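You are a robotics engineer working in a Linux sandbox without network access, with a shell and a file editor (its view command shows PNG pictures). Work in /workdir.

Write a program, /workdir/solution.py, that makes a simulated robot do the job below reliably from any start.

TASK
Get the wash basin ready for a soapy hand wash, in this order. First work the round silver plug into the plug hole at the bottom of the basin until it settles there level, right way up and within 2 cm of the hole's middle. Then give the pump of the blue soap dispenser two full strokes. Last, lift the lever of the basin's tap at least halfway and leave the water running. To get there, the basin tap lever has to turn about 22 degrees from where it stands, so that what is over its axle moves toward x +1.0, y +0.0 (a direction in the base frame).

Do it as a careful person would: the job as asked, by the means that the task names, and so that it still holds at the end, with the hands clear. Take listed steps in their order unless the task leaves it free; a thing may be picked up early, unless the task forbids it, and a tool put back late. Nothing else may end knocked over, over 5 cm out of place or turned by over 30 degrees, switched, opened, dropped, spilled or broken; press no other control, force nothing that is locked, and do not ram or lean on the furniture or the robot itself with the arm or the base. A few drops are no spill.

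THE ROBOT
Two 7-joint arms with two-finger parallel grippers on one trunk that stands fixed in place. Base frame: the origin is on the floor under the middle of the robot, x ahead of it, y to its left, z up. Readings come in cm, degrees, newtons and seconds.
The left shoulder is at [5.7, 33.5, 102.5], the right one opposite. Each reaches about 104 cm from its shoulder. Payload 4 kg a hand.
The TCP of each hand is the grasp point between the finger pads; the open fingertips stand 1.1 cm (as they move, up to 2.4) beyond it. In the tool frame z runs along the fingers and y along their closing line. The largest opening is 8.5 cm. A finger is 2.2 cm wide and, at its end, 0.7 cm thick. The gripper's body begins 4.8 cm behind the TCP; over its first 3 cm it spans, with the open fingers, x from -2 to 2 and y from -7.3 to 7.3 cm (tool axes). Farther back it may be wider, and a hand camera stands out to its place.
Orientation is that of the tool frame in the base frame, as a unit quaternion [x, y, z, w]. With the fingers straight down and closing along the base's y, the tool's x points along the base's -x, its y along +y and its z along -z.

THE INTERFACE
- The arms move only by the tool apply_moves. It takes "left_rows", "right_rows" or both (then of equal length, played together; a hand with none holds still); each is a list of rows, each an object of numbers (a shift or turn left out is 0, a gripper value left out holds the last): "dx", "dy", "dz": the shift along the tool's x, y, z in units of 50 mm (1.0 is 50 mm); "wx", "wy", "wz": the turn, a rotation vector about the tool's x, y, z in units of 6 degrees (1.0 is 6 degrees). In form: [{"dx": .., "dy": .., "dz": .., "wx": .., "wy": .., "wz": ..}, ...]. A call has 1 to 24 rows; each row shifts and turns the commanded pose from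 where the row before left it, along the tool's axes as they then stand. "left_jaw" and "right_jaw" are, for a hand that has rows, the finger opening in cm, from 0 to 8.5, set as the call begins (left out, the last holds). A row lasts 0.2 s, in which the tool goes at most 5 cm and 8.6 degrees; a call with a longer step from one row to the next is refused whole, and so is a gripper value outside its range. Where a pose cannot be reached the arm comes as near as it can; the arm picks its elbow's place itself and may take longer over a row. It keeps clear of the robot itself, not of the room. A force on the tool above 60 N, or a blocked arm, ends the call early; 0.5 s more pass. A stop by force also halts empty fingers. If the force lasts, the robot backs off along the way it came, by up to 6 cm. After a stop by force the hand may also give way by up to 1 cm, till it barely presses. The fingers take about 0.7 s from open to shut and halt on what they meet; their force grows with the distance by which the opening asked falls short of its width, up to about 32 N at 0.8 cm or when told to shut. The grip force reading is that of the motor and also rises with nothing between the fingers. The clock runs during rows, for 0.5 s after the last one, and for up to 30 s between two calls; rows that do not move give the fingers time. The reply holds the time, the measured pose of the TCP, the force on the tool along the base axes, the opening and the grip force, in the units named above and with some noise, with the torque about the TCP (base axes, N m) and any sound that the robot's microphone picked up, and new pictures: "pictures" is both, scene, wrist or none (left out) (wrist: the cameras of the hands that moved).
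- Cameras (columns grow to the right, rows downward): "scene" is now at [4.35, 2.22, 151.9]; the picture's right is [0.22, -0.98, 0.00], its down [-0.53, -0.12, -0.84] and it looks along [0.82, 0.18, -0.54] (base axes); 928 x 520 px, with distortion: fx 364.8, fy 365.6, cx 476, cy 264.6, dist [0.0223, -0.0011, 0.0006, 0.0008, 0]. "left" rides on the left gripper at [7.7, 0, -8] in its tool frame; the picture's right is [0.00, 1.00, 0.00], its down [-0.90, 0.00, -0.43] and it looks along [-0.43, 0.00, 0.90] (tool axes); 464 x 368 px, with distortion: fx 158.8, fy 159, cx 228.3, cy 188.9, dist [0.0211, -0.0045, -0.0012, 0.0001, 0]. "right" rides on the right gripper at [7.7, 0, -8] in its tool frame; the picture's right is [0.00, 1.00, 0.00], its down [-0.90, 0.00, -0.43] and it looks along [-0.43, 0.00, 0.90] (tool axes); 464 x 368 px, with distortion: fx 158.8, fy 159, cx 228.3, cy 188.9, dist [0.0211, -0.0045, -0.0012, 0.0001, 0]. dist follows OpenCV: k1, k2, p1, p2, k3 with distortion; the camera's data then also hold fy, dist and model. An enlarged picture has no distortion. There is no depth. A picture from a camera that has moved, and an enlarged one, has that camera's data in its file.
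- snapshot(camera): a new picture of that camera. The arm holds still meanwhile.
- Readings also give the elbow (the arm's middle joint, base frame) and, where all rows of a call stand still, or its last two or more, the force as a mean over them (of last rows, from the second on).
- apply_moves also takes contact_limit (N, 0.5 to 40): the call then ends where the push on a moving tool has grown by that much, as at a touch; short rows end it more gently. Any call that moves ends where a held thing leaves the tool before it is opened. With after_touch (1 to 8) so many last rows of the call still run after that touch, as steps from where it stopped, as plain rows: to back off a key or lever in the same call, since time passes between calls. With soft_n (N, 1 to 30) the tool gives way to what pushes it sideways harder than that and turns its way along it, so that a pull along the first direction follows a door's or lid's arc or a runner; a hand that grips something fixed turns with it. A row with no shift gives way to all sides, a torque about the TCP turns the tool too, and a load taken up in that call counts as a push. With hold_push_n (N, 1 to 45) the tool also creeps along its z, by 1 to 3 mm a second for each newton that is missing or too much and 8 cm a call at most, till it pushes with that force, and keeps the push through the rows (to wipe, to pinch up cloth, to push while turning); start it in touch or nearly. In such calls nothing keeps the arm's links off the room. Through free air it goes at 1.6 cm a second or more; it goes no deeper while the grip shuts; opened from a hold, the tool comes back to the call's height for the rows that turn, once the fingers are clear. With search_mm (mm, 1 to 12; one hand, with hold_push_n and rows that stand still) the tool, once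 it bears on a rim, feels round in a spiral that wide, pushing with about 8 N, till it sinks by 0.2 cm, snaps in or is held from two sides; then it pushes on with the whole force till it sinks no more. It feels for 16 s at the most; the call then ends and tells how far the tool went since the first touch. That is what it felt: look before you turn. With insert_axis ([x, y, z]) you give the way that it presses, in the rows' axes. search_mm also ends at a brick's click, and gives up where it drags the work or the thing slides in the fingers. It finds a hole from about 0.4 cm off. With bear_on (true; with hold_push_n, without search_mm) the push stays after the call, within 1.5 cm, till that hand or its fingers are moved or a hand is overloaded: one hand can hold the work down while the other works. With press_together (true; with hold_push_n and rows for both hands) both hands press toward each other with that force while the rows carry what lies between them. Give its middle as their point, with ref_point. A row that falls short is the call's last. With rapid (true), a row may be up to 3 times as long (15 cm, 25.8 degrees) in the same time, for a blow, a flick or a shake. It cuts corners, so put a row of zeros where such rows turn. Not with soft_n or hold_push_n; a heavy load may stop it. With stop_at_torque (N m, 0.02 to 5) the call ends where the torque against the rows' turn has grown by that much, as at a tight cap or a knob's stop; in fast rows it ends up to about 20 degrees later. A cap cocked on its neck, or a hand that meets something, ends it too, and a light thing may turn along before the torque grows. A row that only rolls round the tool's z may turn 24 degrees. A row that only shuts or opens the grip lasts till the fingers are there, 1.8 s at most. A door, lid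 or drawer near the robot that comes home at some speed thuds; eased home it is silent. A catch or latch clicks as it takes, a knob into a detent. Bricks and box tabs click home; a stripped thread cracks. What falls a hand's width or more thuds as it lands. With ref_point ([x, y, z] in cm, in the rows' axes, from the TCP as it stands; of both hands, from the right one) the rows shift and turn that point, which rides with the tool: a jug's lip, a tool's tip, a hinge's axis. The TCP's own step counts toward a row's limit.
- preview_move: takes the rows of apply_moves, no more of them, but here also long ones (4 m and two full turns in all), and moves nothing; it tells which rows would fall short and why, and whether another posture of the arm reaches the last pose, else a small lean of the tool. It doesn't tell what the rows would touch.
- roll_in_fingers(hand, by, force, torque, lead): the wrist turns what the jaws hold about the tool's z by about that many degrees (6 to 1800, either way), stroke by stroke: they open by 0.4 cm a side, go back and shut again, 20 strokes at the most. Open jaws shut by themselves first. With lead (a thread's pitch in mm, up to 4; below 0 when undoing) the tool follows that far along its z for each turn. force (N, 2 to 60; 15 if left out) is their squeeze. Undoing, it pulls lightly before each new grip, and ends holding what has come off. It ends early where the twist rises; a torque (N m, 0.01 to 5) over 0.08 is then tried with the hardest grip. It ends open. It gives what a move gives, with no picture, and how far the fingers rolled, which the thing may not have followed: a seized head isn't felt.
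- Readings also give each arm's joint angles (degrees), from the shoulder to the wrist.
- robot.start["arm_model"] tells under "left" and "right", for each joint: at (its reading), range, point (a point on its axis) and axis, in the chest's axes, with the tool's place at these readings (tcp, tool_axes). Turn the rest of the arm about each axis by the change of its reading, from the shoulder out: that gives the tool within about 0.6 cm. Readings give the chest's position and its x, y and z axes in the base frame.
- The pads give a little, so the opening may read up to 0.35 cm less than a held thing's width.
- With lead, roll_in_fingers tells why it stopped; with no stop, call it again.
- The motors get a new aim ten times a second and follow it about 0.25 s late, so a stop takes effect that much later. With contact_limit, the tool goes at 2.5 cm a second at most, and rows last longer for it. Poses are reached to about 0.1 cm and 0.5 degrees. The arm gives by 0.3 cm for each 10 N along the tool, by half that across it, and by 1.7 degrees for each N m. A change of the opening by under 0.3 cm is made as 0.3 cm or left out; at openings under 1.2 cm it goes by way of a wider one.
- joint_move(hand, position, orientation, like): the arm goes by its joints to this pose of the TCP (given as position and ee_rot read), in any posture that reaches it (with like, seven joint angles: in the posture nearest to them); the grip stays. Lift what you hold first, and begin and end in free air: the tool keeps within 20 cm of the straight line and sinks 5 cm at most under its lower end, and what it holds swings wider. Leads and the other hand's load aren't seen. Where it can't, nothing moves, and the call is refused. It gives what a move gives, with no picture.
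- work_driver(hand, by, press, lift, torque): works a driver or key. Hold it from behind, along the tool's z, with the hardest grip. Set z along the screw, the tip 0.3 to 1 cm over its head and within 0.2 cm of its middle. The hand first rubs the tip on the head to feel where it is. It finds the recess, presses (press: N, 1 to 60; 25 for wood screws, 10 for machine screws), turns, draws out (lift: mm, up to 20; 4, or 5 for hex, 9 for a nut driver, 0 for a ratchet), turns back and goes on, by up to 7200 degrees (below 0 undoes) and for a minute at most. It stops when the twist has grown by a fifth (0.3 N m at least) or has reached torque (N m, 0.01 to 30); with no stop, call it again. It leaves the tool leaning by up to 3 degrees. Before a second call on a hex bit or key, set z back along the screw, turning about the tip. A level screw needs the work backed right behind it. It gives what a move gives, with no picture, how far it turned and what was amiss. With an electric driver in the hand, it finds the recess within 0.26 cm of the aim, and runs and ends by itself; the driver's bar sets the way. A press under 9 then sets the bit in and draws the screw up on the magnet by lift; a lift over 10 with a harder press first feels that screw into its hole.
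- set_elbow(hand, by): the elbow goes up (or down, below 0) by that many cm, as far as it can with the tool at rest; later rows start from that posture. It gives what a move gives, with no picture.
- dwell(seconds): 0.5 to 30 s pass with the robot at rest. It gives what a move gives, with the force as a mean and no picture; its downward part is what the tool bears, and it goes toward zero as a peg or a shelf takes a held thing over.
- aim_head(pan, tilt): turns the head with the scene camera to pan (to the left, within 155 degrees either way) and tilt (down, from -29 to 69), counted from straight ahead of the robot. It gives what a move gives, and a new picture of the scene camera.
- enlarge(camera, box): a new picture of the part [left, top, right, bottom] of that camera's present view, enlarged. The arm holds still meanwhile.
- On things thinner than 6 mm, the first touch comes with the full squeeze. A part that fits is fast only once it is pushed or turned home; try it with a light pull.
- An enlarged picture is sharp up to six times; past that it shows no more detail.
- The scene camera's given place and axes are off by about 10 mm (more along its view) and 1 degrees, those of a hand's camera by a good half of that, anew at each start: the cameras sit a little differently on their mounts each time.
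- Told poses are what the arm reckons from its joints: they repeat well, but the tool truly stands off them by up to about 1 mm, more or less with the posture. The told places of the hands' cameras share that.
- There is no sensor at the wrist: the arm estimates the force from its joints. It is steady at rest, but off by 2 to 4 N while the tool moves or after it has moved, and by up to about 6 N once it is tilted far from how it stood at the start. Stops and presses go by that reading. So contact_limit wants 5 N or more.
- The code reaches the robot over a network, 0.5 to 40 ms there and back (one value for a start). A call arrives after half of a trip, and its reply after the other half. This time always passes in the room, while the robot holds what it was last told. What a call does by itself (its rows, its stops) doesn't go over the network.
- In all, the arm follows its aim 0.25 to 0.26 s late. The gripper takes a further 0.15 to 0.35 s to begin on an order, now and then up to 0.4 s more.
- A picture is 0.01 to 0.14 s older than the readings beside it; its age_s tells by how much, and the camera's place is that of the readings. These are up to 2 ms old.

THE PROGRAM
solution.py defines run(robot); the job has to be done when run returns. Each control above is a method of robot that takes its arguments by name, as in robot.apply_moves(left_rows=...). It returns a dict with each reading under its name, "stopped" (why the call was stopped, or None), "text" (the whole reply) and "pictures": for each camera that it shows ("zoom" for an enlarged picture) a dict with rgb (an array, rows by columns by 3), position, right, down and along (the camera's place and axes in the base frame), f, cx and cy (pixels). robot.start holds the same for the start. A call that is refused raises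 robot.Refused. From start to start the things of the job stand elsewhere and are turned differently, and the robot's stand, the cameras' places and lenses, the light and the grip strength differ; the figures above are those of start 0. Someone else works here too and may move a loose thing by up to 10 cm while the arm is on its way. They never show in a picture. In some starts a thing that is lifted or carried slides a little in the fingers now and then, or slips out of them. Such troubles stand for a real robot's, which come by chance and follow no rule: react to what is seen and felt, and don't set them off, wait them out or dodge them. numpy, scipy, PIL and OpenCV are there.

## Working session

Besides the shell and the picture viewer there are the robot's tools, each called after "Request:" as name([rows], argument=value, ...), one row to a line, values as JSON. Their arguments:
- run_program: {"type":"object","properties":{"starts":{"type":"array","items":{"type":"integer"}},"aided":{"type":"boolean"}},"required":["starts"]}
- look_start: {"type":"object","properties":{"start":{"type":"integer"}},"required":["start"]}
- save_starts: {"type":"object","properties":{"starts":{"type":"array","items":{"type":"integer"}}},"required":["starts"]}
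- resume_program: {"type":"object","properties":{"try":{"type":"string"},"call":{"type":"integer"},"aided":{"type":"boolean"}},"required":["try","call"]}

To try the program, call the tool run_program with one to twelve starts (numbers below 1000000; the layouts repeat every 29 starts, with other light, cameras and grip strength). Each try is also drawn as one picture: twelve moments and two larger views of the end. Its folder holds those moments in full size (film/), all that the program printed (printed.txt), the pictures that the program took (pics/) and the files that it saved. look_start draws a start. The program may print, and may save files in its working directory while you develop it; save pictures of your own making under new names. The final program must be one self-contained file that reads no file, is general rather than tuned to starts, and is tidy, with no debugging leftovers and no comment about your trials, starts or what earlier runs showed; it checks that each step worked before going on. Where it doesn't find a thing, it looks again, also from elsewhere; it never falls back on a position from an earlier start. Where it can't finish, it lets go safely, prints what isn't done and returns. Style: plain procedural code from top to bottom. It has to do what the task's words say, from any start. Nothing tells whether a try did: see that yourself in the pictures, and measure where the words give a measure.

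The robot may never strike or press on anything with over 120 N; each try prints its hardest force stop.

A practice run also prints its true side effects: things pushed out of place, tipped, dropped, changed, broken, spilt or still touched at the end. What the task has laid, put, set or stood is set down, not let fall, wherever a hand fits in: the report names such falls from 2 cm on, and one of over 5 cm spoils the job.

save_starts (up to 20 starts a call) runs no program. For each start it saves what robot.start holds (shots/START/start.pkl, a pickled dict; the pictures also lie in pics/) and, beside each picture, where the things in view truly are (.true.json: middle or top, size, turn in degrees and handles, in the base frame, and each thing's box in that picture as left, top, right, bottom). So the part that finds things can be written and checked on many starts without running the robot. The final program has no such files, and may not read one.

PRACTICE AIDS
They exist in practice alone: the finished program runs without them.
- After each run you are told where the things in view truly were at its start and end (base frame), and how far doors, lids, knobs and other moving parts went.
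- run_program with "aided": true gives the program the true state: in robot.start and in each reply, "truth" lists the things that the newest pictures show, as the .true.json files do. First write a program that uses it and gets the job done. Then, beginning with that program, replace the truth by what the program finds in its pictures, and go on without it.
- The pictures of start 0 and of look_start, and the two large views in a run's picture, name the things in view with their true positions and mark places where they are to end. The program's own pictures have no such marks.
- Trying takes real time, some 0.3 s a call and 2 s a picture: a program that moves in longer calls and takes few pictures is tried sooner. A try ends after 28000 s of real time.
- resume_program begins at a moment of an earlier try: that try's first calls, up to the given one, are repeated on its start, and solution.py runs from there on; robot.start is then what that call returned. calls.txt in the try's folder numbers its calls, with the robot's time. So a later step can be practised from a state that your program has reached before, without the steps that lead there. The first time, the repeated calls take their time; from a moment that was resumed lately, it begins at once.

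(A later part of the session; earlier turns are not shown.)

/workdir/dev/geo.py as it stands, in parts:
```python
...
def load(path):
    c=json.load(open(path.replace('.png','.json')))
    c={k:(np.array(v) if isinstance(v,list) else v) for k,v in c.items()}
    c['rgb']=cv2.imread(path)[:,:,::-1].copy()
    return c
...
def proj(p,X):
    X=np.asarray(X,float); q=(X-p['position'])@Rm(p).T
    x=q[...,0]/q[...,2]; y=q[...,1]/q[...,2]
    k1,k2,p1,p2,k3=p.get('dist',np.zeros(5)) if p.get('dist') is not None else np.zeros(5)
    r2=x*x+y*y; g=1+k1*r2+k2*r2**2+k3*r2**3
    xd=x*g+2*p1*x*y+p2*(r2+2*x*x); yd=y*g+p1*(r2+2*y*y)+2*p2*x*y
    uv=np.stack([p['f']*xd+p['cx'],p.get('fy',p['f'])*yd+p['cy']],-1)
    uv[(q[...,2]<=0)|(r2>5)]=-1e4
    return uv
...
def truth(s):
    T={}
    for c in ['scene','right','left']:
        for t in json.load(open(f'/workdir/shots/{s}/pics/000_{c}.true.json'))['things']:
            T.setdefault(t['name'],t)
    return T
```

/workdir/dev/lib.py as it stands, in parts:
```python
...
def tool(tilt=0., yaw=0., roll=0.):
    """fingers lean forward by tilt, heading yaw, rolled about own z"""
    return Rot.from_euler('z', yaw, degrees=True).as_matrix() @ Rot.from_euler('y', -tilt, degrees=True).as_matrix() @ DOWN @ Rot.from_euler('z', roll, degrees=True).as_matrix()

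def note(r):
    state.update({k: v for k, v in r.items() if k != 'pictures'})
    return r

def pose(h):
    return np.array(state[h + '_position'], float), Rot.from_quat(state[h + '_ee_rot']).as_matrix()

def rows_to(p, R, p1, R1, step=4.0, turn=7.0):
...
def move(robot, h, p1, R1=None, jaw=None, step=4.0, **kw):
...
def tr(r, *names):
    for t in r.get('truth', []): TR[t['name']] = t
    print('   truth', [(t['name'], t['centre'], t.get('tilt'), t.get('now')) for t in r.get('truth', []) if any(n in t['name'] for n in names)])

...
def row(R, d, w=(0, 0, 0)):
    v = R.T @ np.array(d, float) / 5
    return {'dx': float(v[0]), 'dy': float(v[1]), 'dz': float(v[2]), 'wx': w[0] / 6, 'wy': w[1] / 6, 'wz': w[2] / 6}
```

```bash
cd /workdir && cat > dev/e9.py <<'E'
def run(robot):
    note(robot.start)
    h = 'right'
    p, R = pose(h)
    tip = np.array([-1.1, 0, 2.4])
    U = p + R @ tip; U[2] = 106.3
    yaw = np.degrees(np.arctan2(R[1, 2], R[0, 2]))
    for tilt in (68, 50 if U[0] < 90 else 62):
        R = tool(tilt, yaw, 180)
        f = R[:, 2] * [1, 1, 0]; f /= np.linalg.norm(f)
        move(robot, h, U - R @ tip + [0, 0, 3], R)
        for lim in (24, 32, 40, 40):
            p, Q = pose(h)
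            note(robot.apply_moves(right_rows=rows_to(p, Q, U - R @ tip + [0, 0, 1.], R) + [{}] * 2))
            r = note(robot.apply_moves(right_rows=[row(R, [0, 0, -.3])] * 9, contact_limit=5))
            p, Q = pose(h); t0 = p + Q @ tip; F0 = r['right_ft_force']
            d = np.array([0, 0, -11.]) - 0.5 * f
            r = note(robot.apply_moves(right_rows=[row(R, d / 16)] * 16 + [row(R, [0, 0, 3.])] * 3 + [{}] * 3, contact_limit=lim, after_touch=6))
            p, Q = pose(h); t1 = p + Q @ tip - [0, 0, 9]
            print(lim, (t0 - U).round(2), 'depth', (t1 - t0).round(2), 'turn', np.degrees(Rot.from_matrix(Q @ R.T).magnitude()).round(1), (r['stopped'] or '')[:60], [l[:18] for l in r['text'].split('\n') if l.startswith('a touch')])
    move(robot, h, U - R @ tip + [0, 0, 3], R, pictures='wrist'); tr(state, 'soap dispenser')
E
cat dev/lib.py dev/e9.py > solution.py; for s in 8 24; do grep -n "" runs/011_start$s/calls.txt | sed -n 28,42p | tr '\n' ' '; echo; grep -n "gap 0.0" runs/011_start$s/printed.txt | head -1; done
```

```text
28:28 52.4 s apply_moves 29:29 54.4 s apply_moves 30:30 54.5 s enlarge 31:31 56.0 s apply_moves 32:32 58.4 s apply_moves 33:33 58.4 s enlarge 34:34 59.6 s apply_moves 35:35 59.6 s enlarge 36:36 60.9 s apply_moves 37:37 63.4 s apply_moves 38:38 65.0 s apply_moves 39:39 70.6 s apply_moves 40:40 71.7 s apply_moves 41:41 73.9 s apply_moves 42:42 75.4 s apply_moves 
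30:60.9 r [ 98.05 -10.38 109.74] err [0.01 0.05 0.02] 0.3 F [-0.9, 5.1, 3.0] gap 0.0 [ 11  57  -9  42  18  14 -11] 
28:28 50.2 s enlarge 29:29 51.4 s apply_moves 30:30 51.4 s enlarge 31:31 52.9 s apply_moves 32:32 55.1 s apply_moves 33:33 56.6 s apply_moves 34:34 61.4 s apply_moves 35:35 63.2 s apply_moves 36:36 64.7 s apply_moves 37:37 66.2 s apply_moves 38:38 71.0 s apply_moves 39:39 72.3 s apply_moves 40:40 74.6 s apply_moves 41:41 74.6 s enlarge 42:42 76.0 s apply_moves 
26:52.9 r [ 83.12 -58.72 109.7 ] err [ 0.04  0.01 -0.02] 0.2 F [2.1, 0.8, -2.1] gap 0.0 [-21  37  -5  82 -14  -7  16] 
```

Request:
resume_program(try="011_start27", call=36, aided=true)

```text
start 27: the program ran to its end; ended at 132 s after 27 calls; force stops 0; side effects: spilled 17 ml or g; something was spilt; picture: runs/014_start27/film.png
truly, at the start (base frame, cm): basin plug middle [101.2, 35.4, 89.0], turned 177.0 degrees; soap dispenser pump middle [98.9, -21.1, 105.7], slid to -0.0 (shut 0.0, open 1.4); basin tap lever middle [91.6, -0.5, 95.7], turned to -0.0 degrees (shut 0.0, open 28.0)
truly, at the end (base frame, cm): basin plug middle [77.3, 0.6, 75.7], turned -153.0 degrees; soap dispenser pump middle [99.0, -21.2, 105.7], slid to -0.0 (shut 0.0, open 1.4); basin tap lever middle [91.6, -0.5, 95.7], turned to -0.0 degrees (shut 0.0, open 28.0); hair spray can cap middle [100.0, -35.9, 107.0], turned -135.0 degrees; soap dispenser middle [99.8, -21.6, 95.6], turned -120.0 degrees; mini rose water bottle cap middle [101.5, -29.2, 95.7], turned -110.0 degrees; hair spray can middle [100.0, -35.9, 97.9], turned -135.0 degrees; mini rose water bottle middle [101.5, -29.2, 92.0], turned -110.0 degrees; shampoo flip cap middle [97.8, -42.6, 103.8], turned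 to -0.0 degrees (shut 0.0, open 130.0); shampoo bottle middle [97.8, -42.6, 95.5], turned -160.0 degrees; shower gel bottle middle [87.4, -45.4, 97.0], turned -168.0 degrees; shower wall-side door middle [81.0, -58.7, 101.7], turned to 31.0 degrees (shut 0.0, open 36.0)
truly, parts that move: soap dispenser pump slides from 0 (shut) to 14 (open) mm: -0 at the start, -0 to -0 on the way, -0 at the end; basin tap lever turns from 0 (shut) to 28 (open) degrees: -0 at the start, -0 to -0 on the way, -0 at the end; vanity centre door turns from 0 (shut) to 88 (open) degrees: 0 at the start, 0 to 0 on the way, 0 at the end; vanity second door turns from 0 (shut) to 88 (open) degrees: 0 at the start, 0 to 0 on the way, 0 at the end; vanity fourth door turns from 0 (shut) to 88 (open) degrees: 0 at the start, 0 to 0 on the way, 0 at the end; shower gel flip cap turns from 0 (shut) to 130 (open) degrees: -0 at the start, -0 to -0 on the way, -0 at the end; shampoo flip cap turns from 0 (shut) to 130 (open) degrees: -0 at the start, -0 to -0 on the way, -0 at the end; shower wall-side door turns from 0 (shut) to 36 (open) degrees: 31 at the start, 31 to 31 on the way, 31 at the end
62.2 r [ 97.95 -21.89 111.28] err [-0.09  0.01  0.06] 0.3 F [0.2, 1.2, 1.6] gap 0.0 [  5  52  -4  49  14  11 -11] 
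24 [-0.03  0.02  0.02] depth [ 0.08 -0.01 -1.11] turn 3.4  ['a touch in row 9; ']
32 [ 0.03 -0.    0.04] depth [ 0.12 -0.03 -1.61] turn 4.4  ['a touch in row 11;']
40 [-0.05  0.01  0.05] depth [ 0.19  0.02 -1.65] turn 5.3  ['a touch in row 13;']
40 [ 0.   -0.02  0.03] depth [ 0.16 -0.02 -1.61] turn 5.6  ['a touch in row 13;']
97.1 r [ 98.21 -21.87 111.42] err [-0.04  0.    0.02] 0.2 F [1.5, -1.2, 0.6] gap 0.0 [ 5 55 -6 37 10 26 -6] 
24 [0.03 0.01 0.05] depth [ 0.09 -0.05 -0.99] turn 3.3  ['a touch in row 8; ']
32 [0.   0.02 0.04] depth [ 0.08 -0.04 -1.68] turn 4.3  ['a touch in row 11;']
40 [0.02 0.02 0.03] depth [ 0.16  0.01 -1.58] turn 5.1  ['a touch in row 13;']
40 [-0.03  0.02  0.04] depth [ 0.13 -0.01 -1.64] turn 5.1  ['a touch in row 13;']
132.4 r [ 98.33 -21.9  111.41] err [ 0.08 -0.03  0.01] 0.3 F [1.3, -0.8, 1.5] gap 0.0 [ 6 55 -4 37  7 26 -4] 
   truth [('soap dispenser pump', [99.0, -21.2, 105.7], None, -0.0), ('soap dispenser', [99.8, -21.6, 95.6], 0, None)]
```

Request:
resume_program(try="011_start24", call=31, aided=true)

```text
start 24: the program ran to its end; ended at 123 s after 27 calls; force stops 0; side effects: spilled 18 ml or g; something was spilt; picture: runs/015_start24/film.png
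truly, at the start (base frame, cm): basin plug middle [84.3, -1.7, 89.0], turned 107.0 degrees; soap dispenser pump middle [83.9, -58.8, 105.7], slid to -0.0 (shut 0.0, open 1.4); basin tap lever middle [76.6, -45.5, 95.7], turned to -0.0 degrees (shut 0.0, open 28.0)
truly, at the end (base frame, cm): basin plug middle [62.4, -44.5, 75.6], turned 95.0 degrees; soap dispenser pump middle [84.0, -58.8, 105.7], slid to -0.0 (shut 0.0, open 1.4); basin tap lever middle [76.6, -45.5, 95.7], turned to -0.0 degrees (shut 0.0, open 28.0); hair spray can cap middle [85.0, -73.6, 107.0], turned -135.0 degrees; soap dispenser middle [84.8, -59.3, 95.6], turned -120.0 degrees; mini rose water bottle cap middle [86.5, -66.9, 95.7], turned -110.0 degrees; hair spray can middle [85.0, -73.6, 97.9], turned -135.0 degrees; mini rose water bottle middle [86.5, -66.9, 92.0], turned -110.0 degrees; shampoo flip cap middle [82.8, -80.3, 103.8], turned to -0.0 degrees (shut 0.0, open 130.0); shower gel flip cap middle [72.4, -83.1, 106.8], turned to -0.0 degrees (shut 0.0, open 130.0); shampoo bottle middle [82.8, -80.3, 95.5], turned -160.0 degrees; shower gel bottle middle [72.4, -83.1, 97.0], turned -168.0 degrees
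truly, parts that move: soap dispenser pump slides from 0 (shut) to 14 (open) mm: -0 at the start, -0 to -0 on the way, -0 at the end; basin tap lever turns from 0 (shut) to 28 (open) degrees: -0 at the start, -0 to -0 on the way, -0 at the end; vanity centre door turns from 0 (shut) to 88 (open) degrees: 0 at the start, 0 to 0 on the way, 0 at the end; vanity second door turns from 0 (shut) to 88 (open) degrees: 0 at the start, 0 to 0 on the way, 0 at the end; shampoo flip cap turns from 0 (shut) to 130 (open) degrees: -0 at the start, -0 to -0 on the way, -0 at the end; shower gel flip cap turns from 0 (shut) to 130 (open) degrees: -0 at the start, -0 to -0 on the way, -0 at the end
53.8 r [ 83.1  -58.77 111.23] err [ 0.   -0.04  0.01] 0.1 F [2.1, 0.9, 0.3] gap 0.0 [-21  36  -3  81 -14  -4  16] 
24 [-0.04 -0.   -0.23] depth [ 0.11 -0.06 -1.28] turn 3.1  ['a touch in row 8; ']
32 [-0.03  0.02 -0.25] depth [ 0.18 -0.09 -1.58] turn 4.6  ['a touch in row 10;']
40 [ 0.    0.02 -0.23] depth [ 0.24 -0.17 -1.65] turn 5.5  ['a touch in row 12;']
40 [-0.08  0.06 -0.23] depth [ 0.22 -0.12 -1.66] turn 5.2  ['a touch in row 12;']
89.0 r [ 83.77 -58.96 111.74] err [ 0.02 -0.02  0.05] 0.2 F [0.6, 0.2, 0.7] gap 0.0 [-15  40   9  56 -10  35   6] 
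24 [-0.06  0.02 -0.19] depth [ 0.1  -0.05 -1.31] turn 3.1  ['a touch in row 8; ']
32 [ 0.03 -0.   -0.19] depth [ 0.1  -0.09 -1.57] turn 3.6  ['a touch in row 10;']
40 [ 0.01  0.03 -0.19] depth [ 0.19 -0.17 -1.62] turn 4.3  ['a touch in row 12;']
40 [ 0.06  0.01 -0.19] depth [ 0.14 -0.07 -1.64] turn 4.5  ['a touch in row 11;']
123.0 r [ 83.72 -58.95 111.61] err [-0.03 -0.01 -0.08] 0.1 F [0.6, 1.2, -0.9] gap 0.0 [-15  40   7  56  -8  34   5] 
   truth [('soap dispenser pump', [84.0, -58.8, 105.7], None, -0.0), ('soap dispenser', [84.8, -59.3, 95.6], 0, None)]
```

Request:
resume_program(try="011_start8", call=36, aided=true)

```text
start 8: the program ran to its end; ended at 133 s after 27 calls; force stops 0; side effects: spilled 19 ml or g; something was spilt; picture: runs/016_start8/film.png
truly, at the start (base frame, cm): basin plug middle [81.4, 47.4, 89.0], turned 143.0 degrees; soap dispenser pump middle [98.9, -9.5, 105.7], slid to -0.0 (shut 0.0, open 1.4); basin tap lever middle [91.6, 4.5, 95.7], turned to -0.0 degrees (shut 0.0, open 28.0)
truly, at the end (base frame, cm): basin plug middle [77.3, 5.5, 75.6], turned 122.0 degrees; soap dispenser pump middle [99.0, -9.5, 105.7], slid to -0.0 (shut 0.0, open 1.4); basin tap lever middle [91.6, 4.5, 95.7], turned to -0.0 degrees (shut 0.0, open 28.0); hair spray can cap middle [100.0, -24.3, 107.0], turned -135.0 degrees; soap dispenser middle [99.8, -10.0, 95.6], turned -120.0 degrees; mini rose water bottle cap middle [101.5, -17.6, 95.7], turned -110.0 degrees; hair spray can middle [100.0, -24.3, 97.9], turned -135.0 degrees; mini rose water bottle middle [101.5, -17.6, 92.0], turned -110.0 degrees; shampoo flip cap middle [97.8, -31.0, 103.8], turned to -0.0 degrees (shut 0.0, open 130.0); shampoo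 bottle middle [97.8, -31.0, 95.5], turned -160.0 degrees; shower gel bottle middle [87.4, -33.8, 97.0], turned -168.0 degrees
truly, parts that move: soap dispenser pump slides from 0 (shut) to 14 (open) mm: -0 at the start, -0 to -0 on the way, -0 at the end; basin tap lever turns from 0 (shut) to 28 (open) degrees: -0 at the start, -0 to -0 on the way, -0 at the end; vanity first door turns from 0 (shut) to 88 (open) degrees: 0 at the start, 0 to 0 on the way, 0 at the end; vanity second door turns from 0 (shut) to 88 (open) degrees: 0 at the start, 0 to 0 on the way, 0 at the end; vanity centre door turns from 0 (shut) to 88 (open) degrees: 0 at the start, 0 to 0 on the way, 0 at the end; vanity fourth door turns from 0 (shut) to 88 (open) degrees: 0 at the start, 0 to 0 on the way, 0 at the end; shower wall-side door turns from 0 (shut) to 36 (open) degrees: 31 at the start, 31 to 31 on the way, 31 at the end; shampoo flip cap turns from 0 (shut) to 130 (open) degrees: -0 at the start, -0 to -0 on the way, -0 at the end
61.6 r [ 98.04 -10.38 111.18] err [-0.01 -0.02 -0.04] 0.3 F [-1.0, 4.8, 2.0] gap 0.0 [ 11  56 -10  40  17  16 -10] 
24 [-0.02 -0.02 -0.07] depth [ 0.02  0.04 -1.59] turn 3.5  ['a touch in row 9; ']
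32 [ 0.08 -0.01 -0.09] depth [ 0.09 -0.03 -1.6 ] turn 4.5  ['a touch in row 11;']
40 [-0.06 -0.   -0.1 ] depth [ 0.19 -0.06 -1.66] turn 5.7  ['a touch in row 13;']
40 [-0.02  0.08 -0.07] depth [ 0.16 -0.03 -1.61] turn 5.6  ['a touch in row 13;']
97.1 r [ 98.21 -10.26 111.42] err [-0.05  0.05  0.02] 0.2 F [-2.4, 3.1, 2.9] gap 0.0 [ 11  60 -11  26  13  32  -4] 
24 [-0.02 -0.02 -0.09] depth [ 0.07  0.04 -1.56] turn 3.1  ['a touch in row 9; ']
32 [ 0.04 -0.09 -0.08] depth [ 0.06 -0.02 -1.59] turn 4.4  ['a touch in row 11;']
40 [ 0.06  0.04 -0.1 ] depth [ 0.12 -0.03 -1.55] turn 5.4  ['a touch in row 13;']
40 [ 0.01 -0.06 -0.09] depth [ 0.12  0.03 -1.63] turn 5.9  ['a touch in row 13;']
133.0 r [ 98.31 -10.28 111.49] err [0.05 0.03 0.09] 0.2 F [-1.9, 3.4, 2.2] gap 0.0 [12 60 -8 26  9 32 -3] 
   truth [('soap dispenser pump', [99.0, -9.5, 105.7], None, -0.0), ('soap dispenser', [99.8, -10.0, 95.6], 0, None)]
```

```bash
cd /workdir && cat > dev/see.py <<'E'
import numpy as np, cv2
from scipy.optimize import least_squares
from scipy.spatial.transform import Rotation as Rot

COUNTER = 88.0

def project(pic, X):
    q = (np.asarray(X, float) - pic['position']) @ np.array([pic['right'], pic['down'], pic['along']]).T
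    depth = np.maximum(q[..., 2], 1e-3)
    x, y = q[..., 0] / depth, q[..., 1] / depth
    k1, k2, p1, p2, k3 = pic.get('dist', np.zeros(5))
    r2 = np.minimum(x * x + y * y, 5)
    g = 1 + r2 * (k1 + r2 * (k2 + r2 * k3))
    u = x * g + 2 * p1 * x * y + p2 * (r2 + 2 * x * x)
    v = y * g + 2 * p2 * x * y + p1 * (r2 + 2 * y * y)
    return np.clip(np.stack([pic['f'] * u + pic['cx'], pic.get('fy', pic['f']) * v + pic['cy']], -1), -1e4, 1e4)

def sample(pic, image, X):
    uv = project(pic, X).astype(np.float32)
    return cv2.remap(image, uv[..., 0], uv[..., 1], cv2.INTER_LINEAR, borderValue=(np.nan,) * 3)

def level_grid(centre, reach, step):
    nx, ny = (np.broadcast_to(reach, 2) / step).astype(int)
    return np.asarray(centre, float) + step * np.stack(np.mgrid[-nx:nx + 1, -ny:ny + 1, :1], -1)[:, :, 0]

def tones(pic, blur):
    r, g, b = np.moveaxis(np.log(cv2.GaussianBlur(pic['rgb'].astype(np.float32), (0, 0), blur) + 12), -1, 0)
    return np.dstack([(r + g + b) / 3, 2 * (r - b), 2 * (g - (r + b) / 2)])

def edge_field(top, floor):
    gx, gy = (np.nan_to_num(g) for g in np.gradient(top, axis=(0, 1)))
    g = gx + 1j * gy
    return (g * g).sum(-1) / ((np.abs(g) ** 2).sum(-1) + floor ** 2)

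def ellipse(a, b, n=120):
    t = np.arange(n) * 2 * np.pi / n
    return a * np.cos(t) + 1j * b * np.sin(t), b * np.cos(t) + 1j * a * np.sin(t)

def spread(field, points, weights, step):
    n = int(np.abs(points).max() / step) + 2
    k = np.zeros((2 * n + 1, 2 * n + 1), complex)
    x, y = points.real / step + n, points.imag / step + n
    for dx in (0, 1):
        for dy in (0, 1):
            i, j = x.astype(int) + dx, y.astype(int) + dy
            np.add.at(k, (i, j), weights * (1 - abs(x - i)) * (1 - abs(y - j)) / len(points))
    return sum(cv2.filter2D(np.float32(f), -1, np.float32(w), borderType=cv2.BORDER_CONSTANT)
               for f, w in ((field.real, k.real), (field.imag, k.imag)))

def match(field, outline, step):
    points, normals = outline
    return spread(field, points, (normals / np.abs(normals)) ** 2, step)

def best(grid, score):
    i, j = np.unravel_index(np.argmax(score), score.shape)
    return grid[i, j], float(score[i, j])

def find_basin(pic):
    step = 0.5
    grid = level_grid([80, 0, COUNTER + 0.7], (62, 110), step)
    top = sample(pic, tones(pic, 0.7), grid)
    edge = match(edge_field(top, 0.03), ellipse(23.7, 28, 360), step)
    warm = np.nan_to_num(top[..., 1]) + 0j
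    ring = lambda d: spread(warm, ellipse(23.7 + d, 28 + d, 360)[0], np.ones(360), step)
    tint = ring(1.5) - (ring(-1.5) + ring(-8) + ring(-16)) / 3
    score = edge + tint
    return best(grid, score), grid, edge, tint
E
cat > dev/data.py <<'E'
import pickle, glob, sys, numpy as np, cv2
sys.path.insert(0,'/workdir/dev')
import geo
def records(*tags):
    for f in sorted(glob.glob('/workdir/runs/*/data.pkl')):
        for d in pickle.load(open(f,'rb')):
            if d['tag'] in tags:
                d['run']=f.split('/')[-2]; yield d
def shots(cam='scene'):
    for s in range(29):
        st=pickle.load(open(f'/workdir/shots/{s}/start.pkl','rb'))
        yield dict(run=f'shot{s}',tag=cam,pic=st['pictures'][cam],truth=geo.truth(s),start=st)
def sheet(ims,out,cols=5,w=400):
    ims=[cv2.resize(i,None,fx=w/i.shape[1],fy=w/i.shape[1],interpolation=cv2.INTER_AREA if w<i.shape[1] else cv2.INTER_CUBIC) for i in ims]
    h=max(i.shape[0] for i in ims)
    ims=[cv2.copyMakeBorder(i,0,h-i.shape[0],0,w-i.shape[1],0) for i in ims]
    while len(ims)%cols: ims.append(ims[0]*0)
    cv2.imwrite('/workdir/pics/'+out,np.vstack([np.hstack(ims[i:i+cols]) for i in range(0,len(ims),cols)])[:,:,::-1])
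np.set_printoptions(suppress=True,precision=2,linewidth=200)
E
cat > dev/t4.py <<'E'
from data import *
from see import *
import time
for d in list(records('head','end'))+list(shots()):
    t=time.time()
    (c,s),grid,edge,tint=find_basin(d['pic'])
    piv=np.array(d['truth']['basin tap lever']['pivot']) if 'basin tap lever' in d['truth'] else np.full(3,np.nan)
    far=np.linalg.norm(grid-c,axis=-1)>10
    i=np.unravel_index(np.argmax(edge+tint),edge.shape)
    print(d['run'],d['tag'],(c-piv)[:2],'%.2f e %.2f t %.2f second %.2f'%(s,edge[i],tint[i],(edge+tint)[far].max()),'%.2fs'%(time.time()-t), d.get('start',{}).get('left_position'),d.get('start',{}).get('right_position'))
E
cd dev && python t4.py
```

```text
011_start2 head [-15.   -0.5] 0.99 e 0.72 t 0.26 second 0.40 0.10s None None
011_start2 end [-15.   -0.5] 0.98 e 0.72 t 0.26 second 0.42 0.07s None None
011_start24 head [-18.5   1. ] 1.01 e 0.73 t 0.28 second 0.45 0.06s None None
011_start24 end [-18.    0.5] 1.01 e 0.72 t 0.29 second 0.45 0.07s None None
011_start27 head [-17.   3.] 1.12 e 0.80 t 0.32 second 0.41 0.07s None None
011_start27 end [-17.   3.] 1.10 e 0.79 t 0.31 second 0.42 0.07s None None
011_start8 head [-20.  -1.] 0.98 e 0.69 t 0.29 second 0.33 0.06s None None
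011_start8 end [-20.  -1.] 1.00 e 0.70 t 0.30 second 0.40 0.06s None None
shot0 scene [-18.   2.] 0.90 e 0.63 t 0.27 second 0.34 0.06s [31.14, 57.33, 122.41] [35.74, -11.72, 122.41]
shot1 scene [-15.5   0. ] 0.74 e 0.53 t 0.21 second 0.40 0.06s [31.66, 56.8, 122.4] [35.77, -11.6, 122.46]
shot2 scene [-15.   -0.5] 0.82 e 0.57 t 0.24 second 0.38 0.06s [33.08, 55.2, 122.41] [34.24, -15.63, 122.43]
shot3 scene [-18.    0.5] 0.86 e 0.57 t 0.28 second 0.37 0.06s [32.14, 19.46, 122.39] [36.32, -9.64, 122.42]
shot4 scene [-19.5   0. ] 0.96 e 0.69 t 0.26 second 0.38 0.06s [30.31, 58.15, 122.44] [34.44, -14.98, 122.43]
shot5 scene [-19.5   3. ] 0.92 e 0.65 t 0.27 second 0.37 0.07s [31.6, 56.9, 122.41] [33.23, -17.63, 122.39]
shot6 scene [-22.   2.] 0.78 e 0.50 t 0.28 second 0.39 0.06s [30.35, 58.11, 122.42] [36.05, -11.02, 125.45]
shot7 scene [-16.    2.5] 0.79 e 0.52 t 0.27 second 0.34 0.06s [33.55, 17.04, 122.43] [36.06, -10.79, 122.37]
shot8 scene [-20.  -1.] 0.89 e 0.62 t 0.28 second 0.34 0.06s [28.78, 59.54, 122.38] [34.98, -13.78, 122.41]
shot9 scene [-18.5   2. ] 0.92 e 0.68 t 0.24 second 0.40 0.06s [29.18, 59.16, 122.39] [36.28, -9.87, 122.39]
shot10 scene [-19.    1.5] 0.76 e 0.52 t 0.24 second 0.36 0.06s [33.46, 17.25, 124.94] [35.27, -12.94, 122.35]
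shot11 scene [-19.    1.5] 0.89 e 0.63 t 0.26 second 0.38 0.06s [30.72, 57.81, 122.4] [35.5, -12.4, 122.36]
shot12 scene [-17.5   0. ] 0.87 e 0.57 t 0.29 second 0.38 0.06s [35.48, 12.5, 122.41] [34.59, -14.83, 122.44]
shot13 scene [-18.    1.5] 1.03 e 0.73 t 0.30 second 0.42 0.06s [29.31, 59.13, 122.4] [35.81, -11.55, 122.39]
shot14 scene [-21.   0.] 0.76 e 0.51 t 0.25 second 0.37 0.06s [30.69, 57.75, 122.38] [34.91, -14.02, 122.4]
shot15 scene [-18.5   1. ] 0.92 e 0.63 t 0.29 second 0.51 0.06s [39.77, 42.0, 122.4] [26.16, -37.85, 122.39]
shot16 scene [-15.5   1. ] 0.81 e 0.56 t 0.26 second 0.38 0.06s [30.42, 58.15, 122.42] [35.45, -12.57, 122.41]
shot17 scene [-15.   1.] 0.80 e 0.58 t 0.23 second 0.41 0.06s [29.24, 59.21, 122.39] [35.17, -13.17, 122.38]
shot18 scene [-16.5  -1. ] 0.97 e 0.71 t 0.26 second 0.37 0.06s [31.09, 21.18, 124.84] [36.09, -10.5, 122.36]
shot19 scene [-19.5  -1.5] 0.99 e 0.70 t 0.29 second 0.33 0.06s [30.78, 57.72, 122.42] [35.99, -10.75, 122.39]
shot20 scene [-18.5   0. ] 0.87 e 0.59 t 0.28 second 0.38 0.06s [30.82, 57.7, 122.41] [36.14, -10.34, 122.41]
shot21 scene [-18.   -0.5] 1.11 e 0.84 t 0.27 second 0.41 0.06s [30.56, 57.97, 122.43] [33.94, -16.24, 122.39]
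shot22 scene [-15.    0.5] 0.64 e 0.50 t 0.14 second 0.53 0.07s [31.99, 56.5, 122.46] [34.46, -15.06, 122.42]
shot23 scene [-16.5   1.5] 1.00 e 0.75 t 0.25 second 0.40 0.06s [30.72, 57.78, 125.52] [33.73, -16.63, 122.46]
shot24 scene [-18.5   1. ] 1.01 e 0.73 t 0.28 second 0.41 0.06s [39.68, 42.21, 122.44] [22.56, -30.11, 125.97]
shot25 scene [-17.    4.5] 0.85 e 0.62 t 0.23 second 0.44 0.06s [35.12, 13.55, 125.35] [33.81, -16.5, 122.43]
shot26 scene [-18.5   1. ] 0.98 e 0.69 t 0.29 second 0.34 0.06s [29.42, 59.03, 122.43] [35.96, -10.97, 122.4]
shot27 scene [-17.5   3. ] 1.06 e 0.77 t 0.30 second 0.37 0.06s [30.98, 57.56, 122.41] [33.46, -17.17, 122.4]
shot28 scene [-17.5  -1. ] 0.89 e 0.67 t 0.22 second 0.38 0.06s [30.74, 57.83, 122.38] [36.02, -10.79, 122.42]
```

```bash
cd /workdir/dev && cat > t5.py <<'E'
from data import *
from see import *
ims=[]
for d in records('fingers'):
    p,R=d['pose']; pic=d['pic']; s=2
    im=cv2.resize(np.clip(pic['rgb']*1.5,0,255).astype(np.uint8),None,fx=s,fy=s,interpolation=cv2.INTER_CUBIC)
    for sg in (1,-1):
        L=np.array([[1.1,4.95,-2.6],[1.1,4.95,1.1],[1.1,4.25,1.1],[-1.1,4.25,1.1],[-1.1,4.25,-2.6]])*[1,sg,1]
        uv=(project(pic,p+L@R.T)+.5)*s-.5
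        cv2.polylines(im,[np.int32(uv*16)],False,(255,0,0),1,cv2.LINE_AA,4)
    ims.append(im[100:600]); print(d['run'],d['hand'],d['gap'],R.T@(pic['position']-p),pic['f'])
sheet(ims[:6],'a.png',2,928)
E
python t5.py
```

```text
011_start2 left 8.51 [ 7.87 -0.1  -7.88] 306.3
011_start2 right 8.51 [ 7.63  0.09 -7.98] 304.5
011_start24 right 8.5 [ 7.66  0.11 -7.98] 306.0
011_start27 left 8.53 [ 7.85 -0.02 -7.89] 304.6
011_start27 right 8.53 [ 7.64  0.07 -8.  ] 306.0
011_start8 left 8.52 [ 7.93 -0.05 -7.85] 306.3
011_start8 right 8.52 [ 7.64  0.09 -8.  ] 306.0
```

View /workdir/pics/a.png

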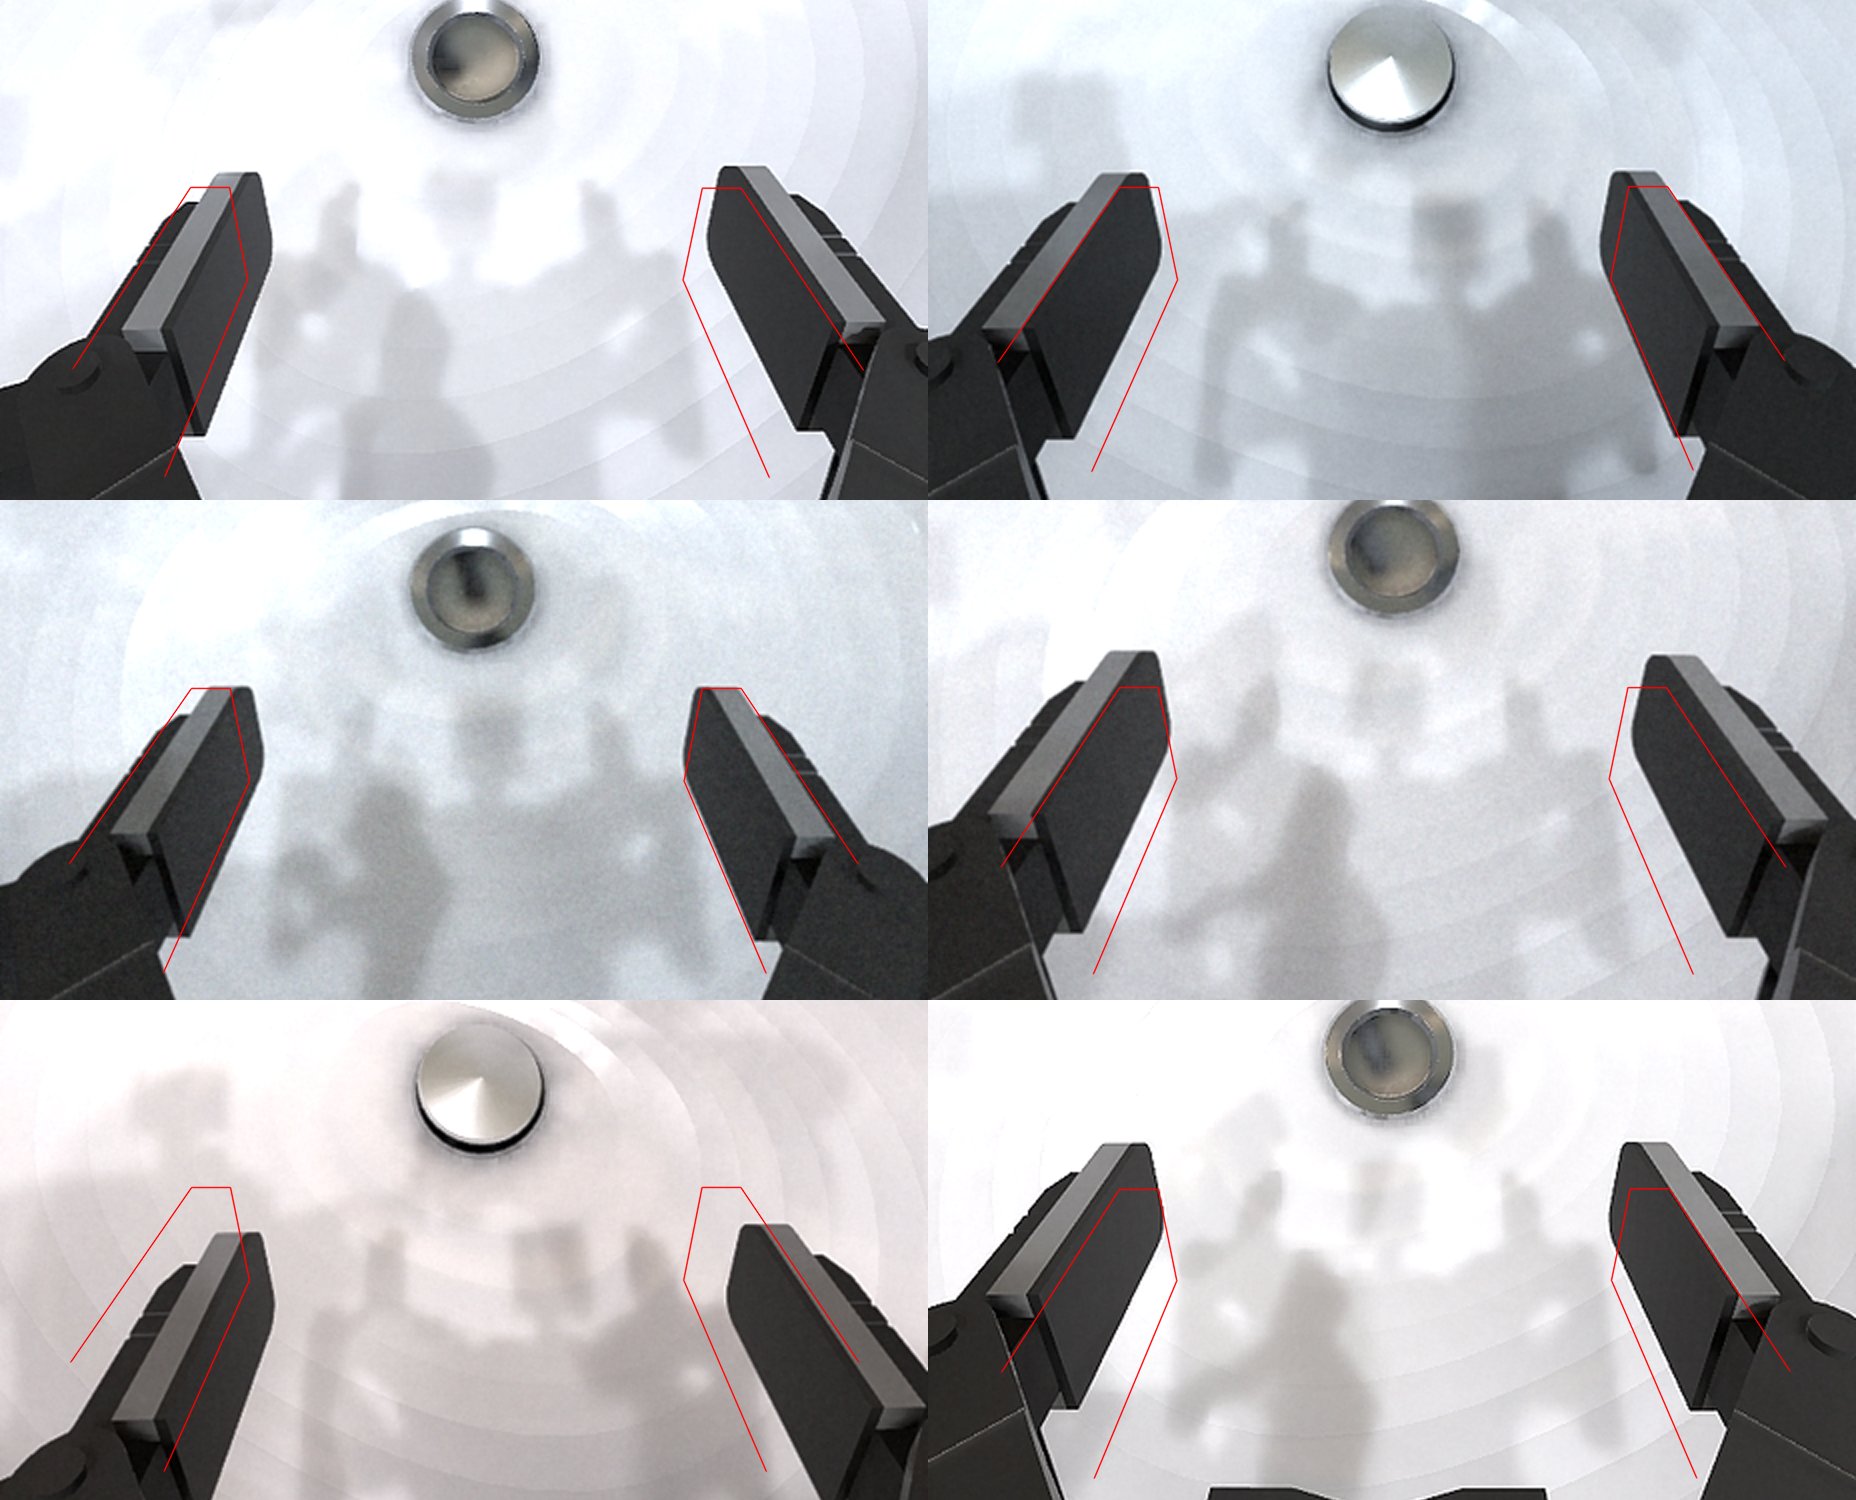

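```bash
cd /workdir/dev && cat >> see.py <<'E'

def remount(pic, mount):
    axes = np.array([pic['right'], pic['down'], pic['along']])
    right, down, along = Rot.from_rotvec(mount[3:], degrees=True).as_matrix() @ axes
    return dict(pic, position=pic['position'] + mount[:3] @ axes, right=right, down=down, along=along)

def finger_outline(g=4.25, t=1.1, w=1.1, th=0.75, rear=-2.05):
    edges = [((w, g + 0.25, t), (w, g + th - .1, t)), ((w - .3, g, t), (-0.2, g, t)), ((-w, g, t - 1), (-w, g, rear + .3)), ((w, g + th, t - .1), (w, g + th, t - .55)), ((-w, g + .1, rear), (-w, g + .3, rear))]
    pts = np.concatenate([np.linspace(a, b, 8) for a, b in edges])
    return np.concatenate([pts, pts * [1, -1, 1]])

def fit_mount(pic, p, R, model=None):
    grey = cv2.GaussianBlur(pic['rgb'].astype(np.float32).mean(-1), (0, 0), 0.7)
    grey = cv2.resize(grey, None, fx=3, fy=3, interpolation=cv2.INTER_LINEAR)
    light, dark = np.percentile(grey, (60, 8))
    mask = np.uint8(grey < dark + 0.6 * (light - dark))
    dist = (cv2.distanceTransform(1 - mask, cv2.DIST_L2, 5) - cv2.distanceTransform(mask, cv2.DIST_L2, 5)) / 3
    pts = p + (finger_outline() if model is None else model) @ R.T
    from scipy.ndimage import map_coordinates
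    def off(m):
        uv = project(remount(pic, m), pts) * 3 + 1
        return map_coordinates(dist, uv.T[::-1], order=1, mode='nearest')
    seeds = [np.r_[x, y, 0, 0, 0, 0] for x in np.arange(-1.4, 1.5, .2) for y in np.arange(-1.4, 1.5, .2)]
    m = min(seeds, key=lambda m: np.minimum(abs(off(m)), 6).sum())
    fit = least_squares(lambda m: np.r_[off(m), m / 0.4], m + 1e-3, loss='soft_l1', diff_step=None, x_scale=0.1)
    return fit.x, off(fit.x), mask
E
cat > t5.py <<'E'
from data import *
from see import *
ims=[]
for d in records('fingers'):
    p,R=d['pose']; pic=d['pic']; s=3
    m,res,mask=fit_mount(pic,p,R)
    print(d['run'],d['hand'],m,np.abs(res).mean().round(2),res.reshape(10,8).mean(1))
    im=cv2.resize(np.clip(pic['rgb']*1.3,0,255).astype(np.uint8),None,fx=s,fy=s,interpolation=cv2.INTER_CUBIC)
    im[cv2.morphologyEx(mask,cv2.MORPH_GRADIENT,np.ones((2,2),np.uint8))>0]=(0,200,0)
    for u,v in project(remount(pic,m),p+finger_outline()@R.T)*3+1: cv2.circle(im,(int(u),int(v)),2,(255,0,0),-1)
    ims.append(im[300:900])
sheet(ims[:6],'a.png',2,1000)
for d in records('over','plug_near','held2','pump_near','tap'):
    p,R=d['pose']; pic=d['pic']
    if d['run'][-2:]in('t2','t8'):print(d['run'],d['tag'],d['hand'],R.T@(pic['position']-p),(R.T@pic['along']).round(3)*100,(R.T@pic['right']).round(3)*100)
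E
python t5.py
```

```text
011_start2 left [-0.35  0.15 -0.24  0.64  0.24 -1.13] 1.6 [ 1.03 -0.51  2.81 -0.81 -3.05  0.51 -0.55  3.48  0.01 -1.99]
011_start2 right [ 0.24  0.28 -0.1  -0.09 -0.18 -0.15] 1.61 [ 0.93 -0.13  1.96 -0.79 -3.82  0.75 -0.7   2.98 -1.06 -2.82]
011_start24 right [-0.07 -0.11 -0.25 -0.28 -0.03 -0.17] 2.46 [-2.65 -3.81  1.71  0.91 -2.92 -2.55 -6.77  0.72  2.13 -0.28]
011_start27 left [-0.19  0.7   0.52  0.   -0.07  0.35] 1.74 [ 0.94 -0.77  3.22 -0.86 -2.94  0.62 -0.55  3.45 -0.76 -3.2 ]
011_start27 right [-0.73 -0.68  0.26  0.18 -0.43 -0.24] 1.9 [-0.31 -1.32  3.46 -1.39 -2.19  2.76  0.3   1.98  0.12 -4.54]
011_start8 left [0.16 0.85 0.05 0.02 0.05 0.07] 1.7 [ 0.49 -0.57  2.91 -1.   -3.19  1.11 -0.52  3.06 -0.88 -3.16]
011_start8 right [ 0.13  0.03 -0.    0.04 -0.16  0.24] 1.7 [ 1.24 -0.54  2.   -0.75 -3.85  0.16 -1.35  2.89 -1.02 -3.04]
011_start2 over left [ 7.88 -0.1  -7.89] [-42.9  -0.1  90.4] [  0.1 100.    0.1]
011_start2 plug_near left [ 7.89 -0.06 -7.88] [-42.8  -0.1  90.4] [ -0.1 100.    0. ]
011_start2 held2 left [ 7.89 -0.11 -7.88] [-42.8   0.1  90.4] [ -0.1 100.   -0.2]
011_start2 over right [ 7.65  0.09 -7.98] [-42.9   0.2  90.3] [ -0.1 100.   -0.2]
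011_start2 pump_near right [ 7.67  0.08 -7.99] [-42.8  -0.1  90.4] [  0.1 100.    0.1]
011_start2 tap right [ 7.64  0.07 -7.98] [-42.9   0.   90.4] [ -0.1 100.   -0.1]
011_start8 over left [ 7.94 -0.05 -7.86] [-43.2  -0.2  90.2] [ -0.2 100.    0.1]
011_start8 plug_near left [ 7.97 -0.08 -7.83] [-43.1   0.   90.2] [ -0.2 100.   -0.1]
011_start8 held2 left [ 7.96 -0.06 -7.85] [-43.1  -0.   90.2] [ -0.1 100.   -0. ]
011_start8 over right [ 7.65  0.09 -8.01] [-43.   -0.1  90.3] [ -0.  100.    0.1]
011_start8 pump_near right [ 7.64  0.1  -8.01] [-43.   -0.1  90.3] [ -0.1 100.    0.1]
011_start8 tap left [ 7.93 -0.03 -7.84] [-43.   -0.2  90.3] [ -0.2 100.    0.1]
```

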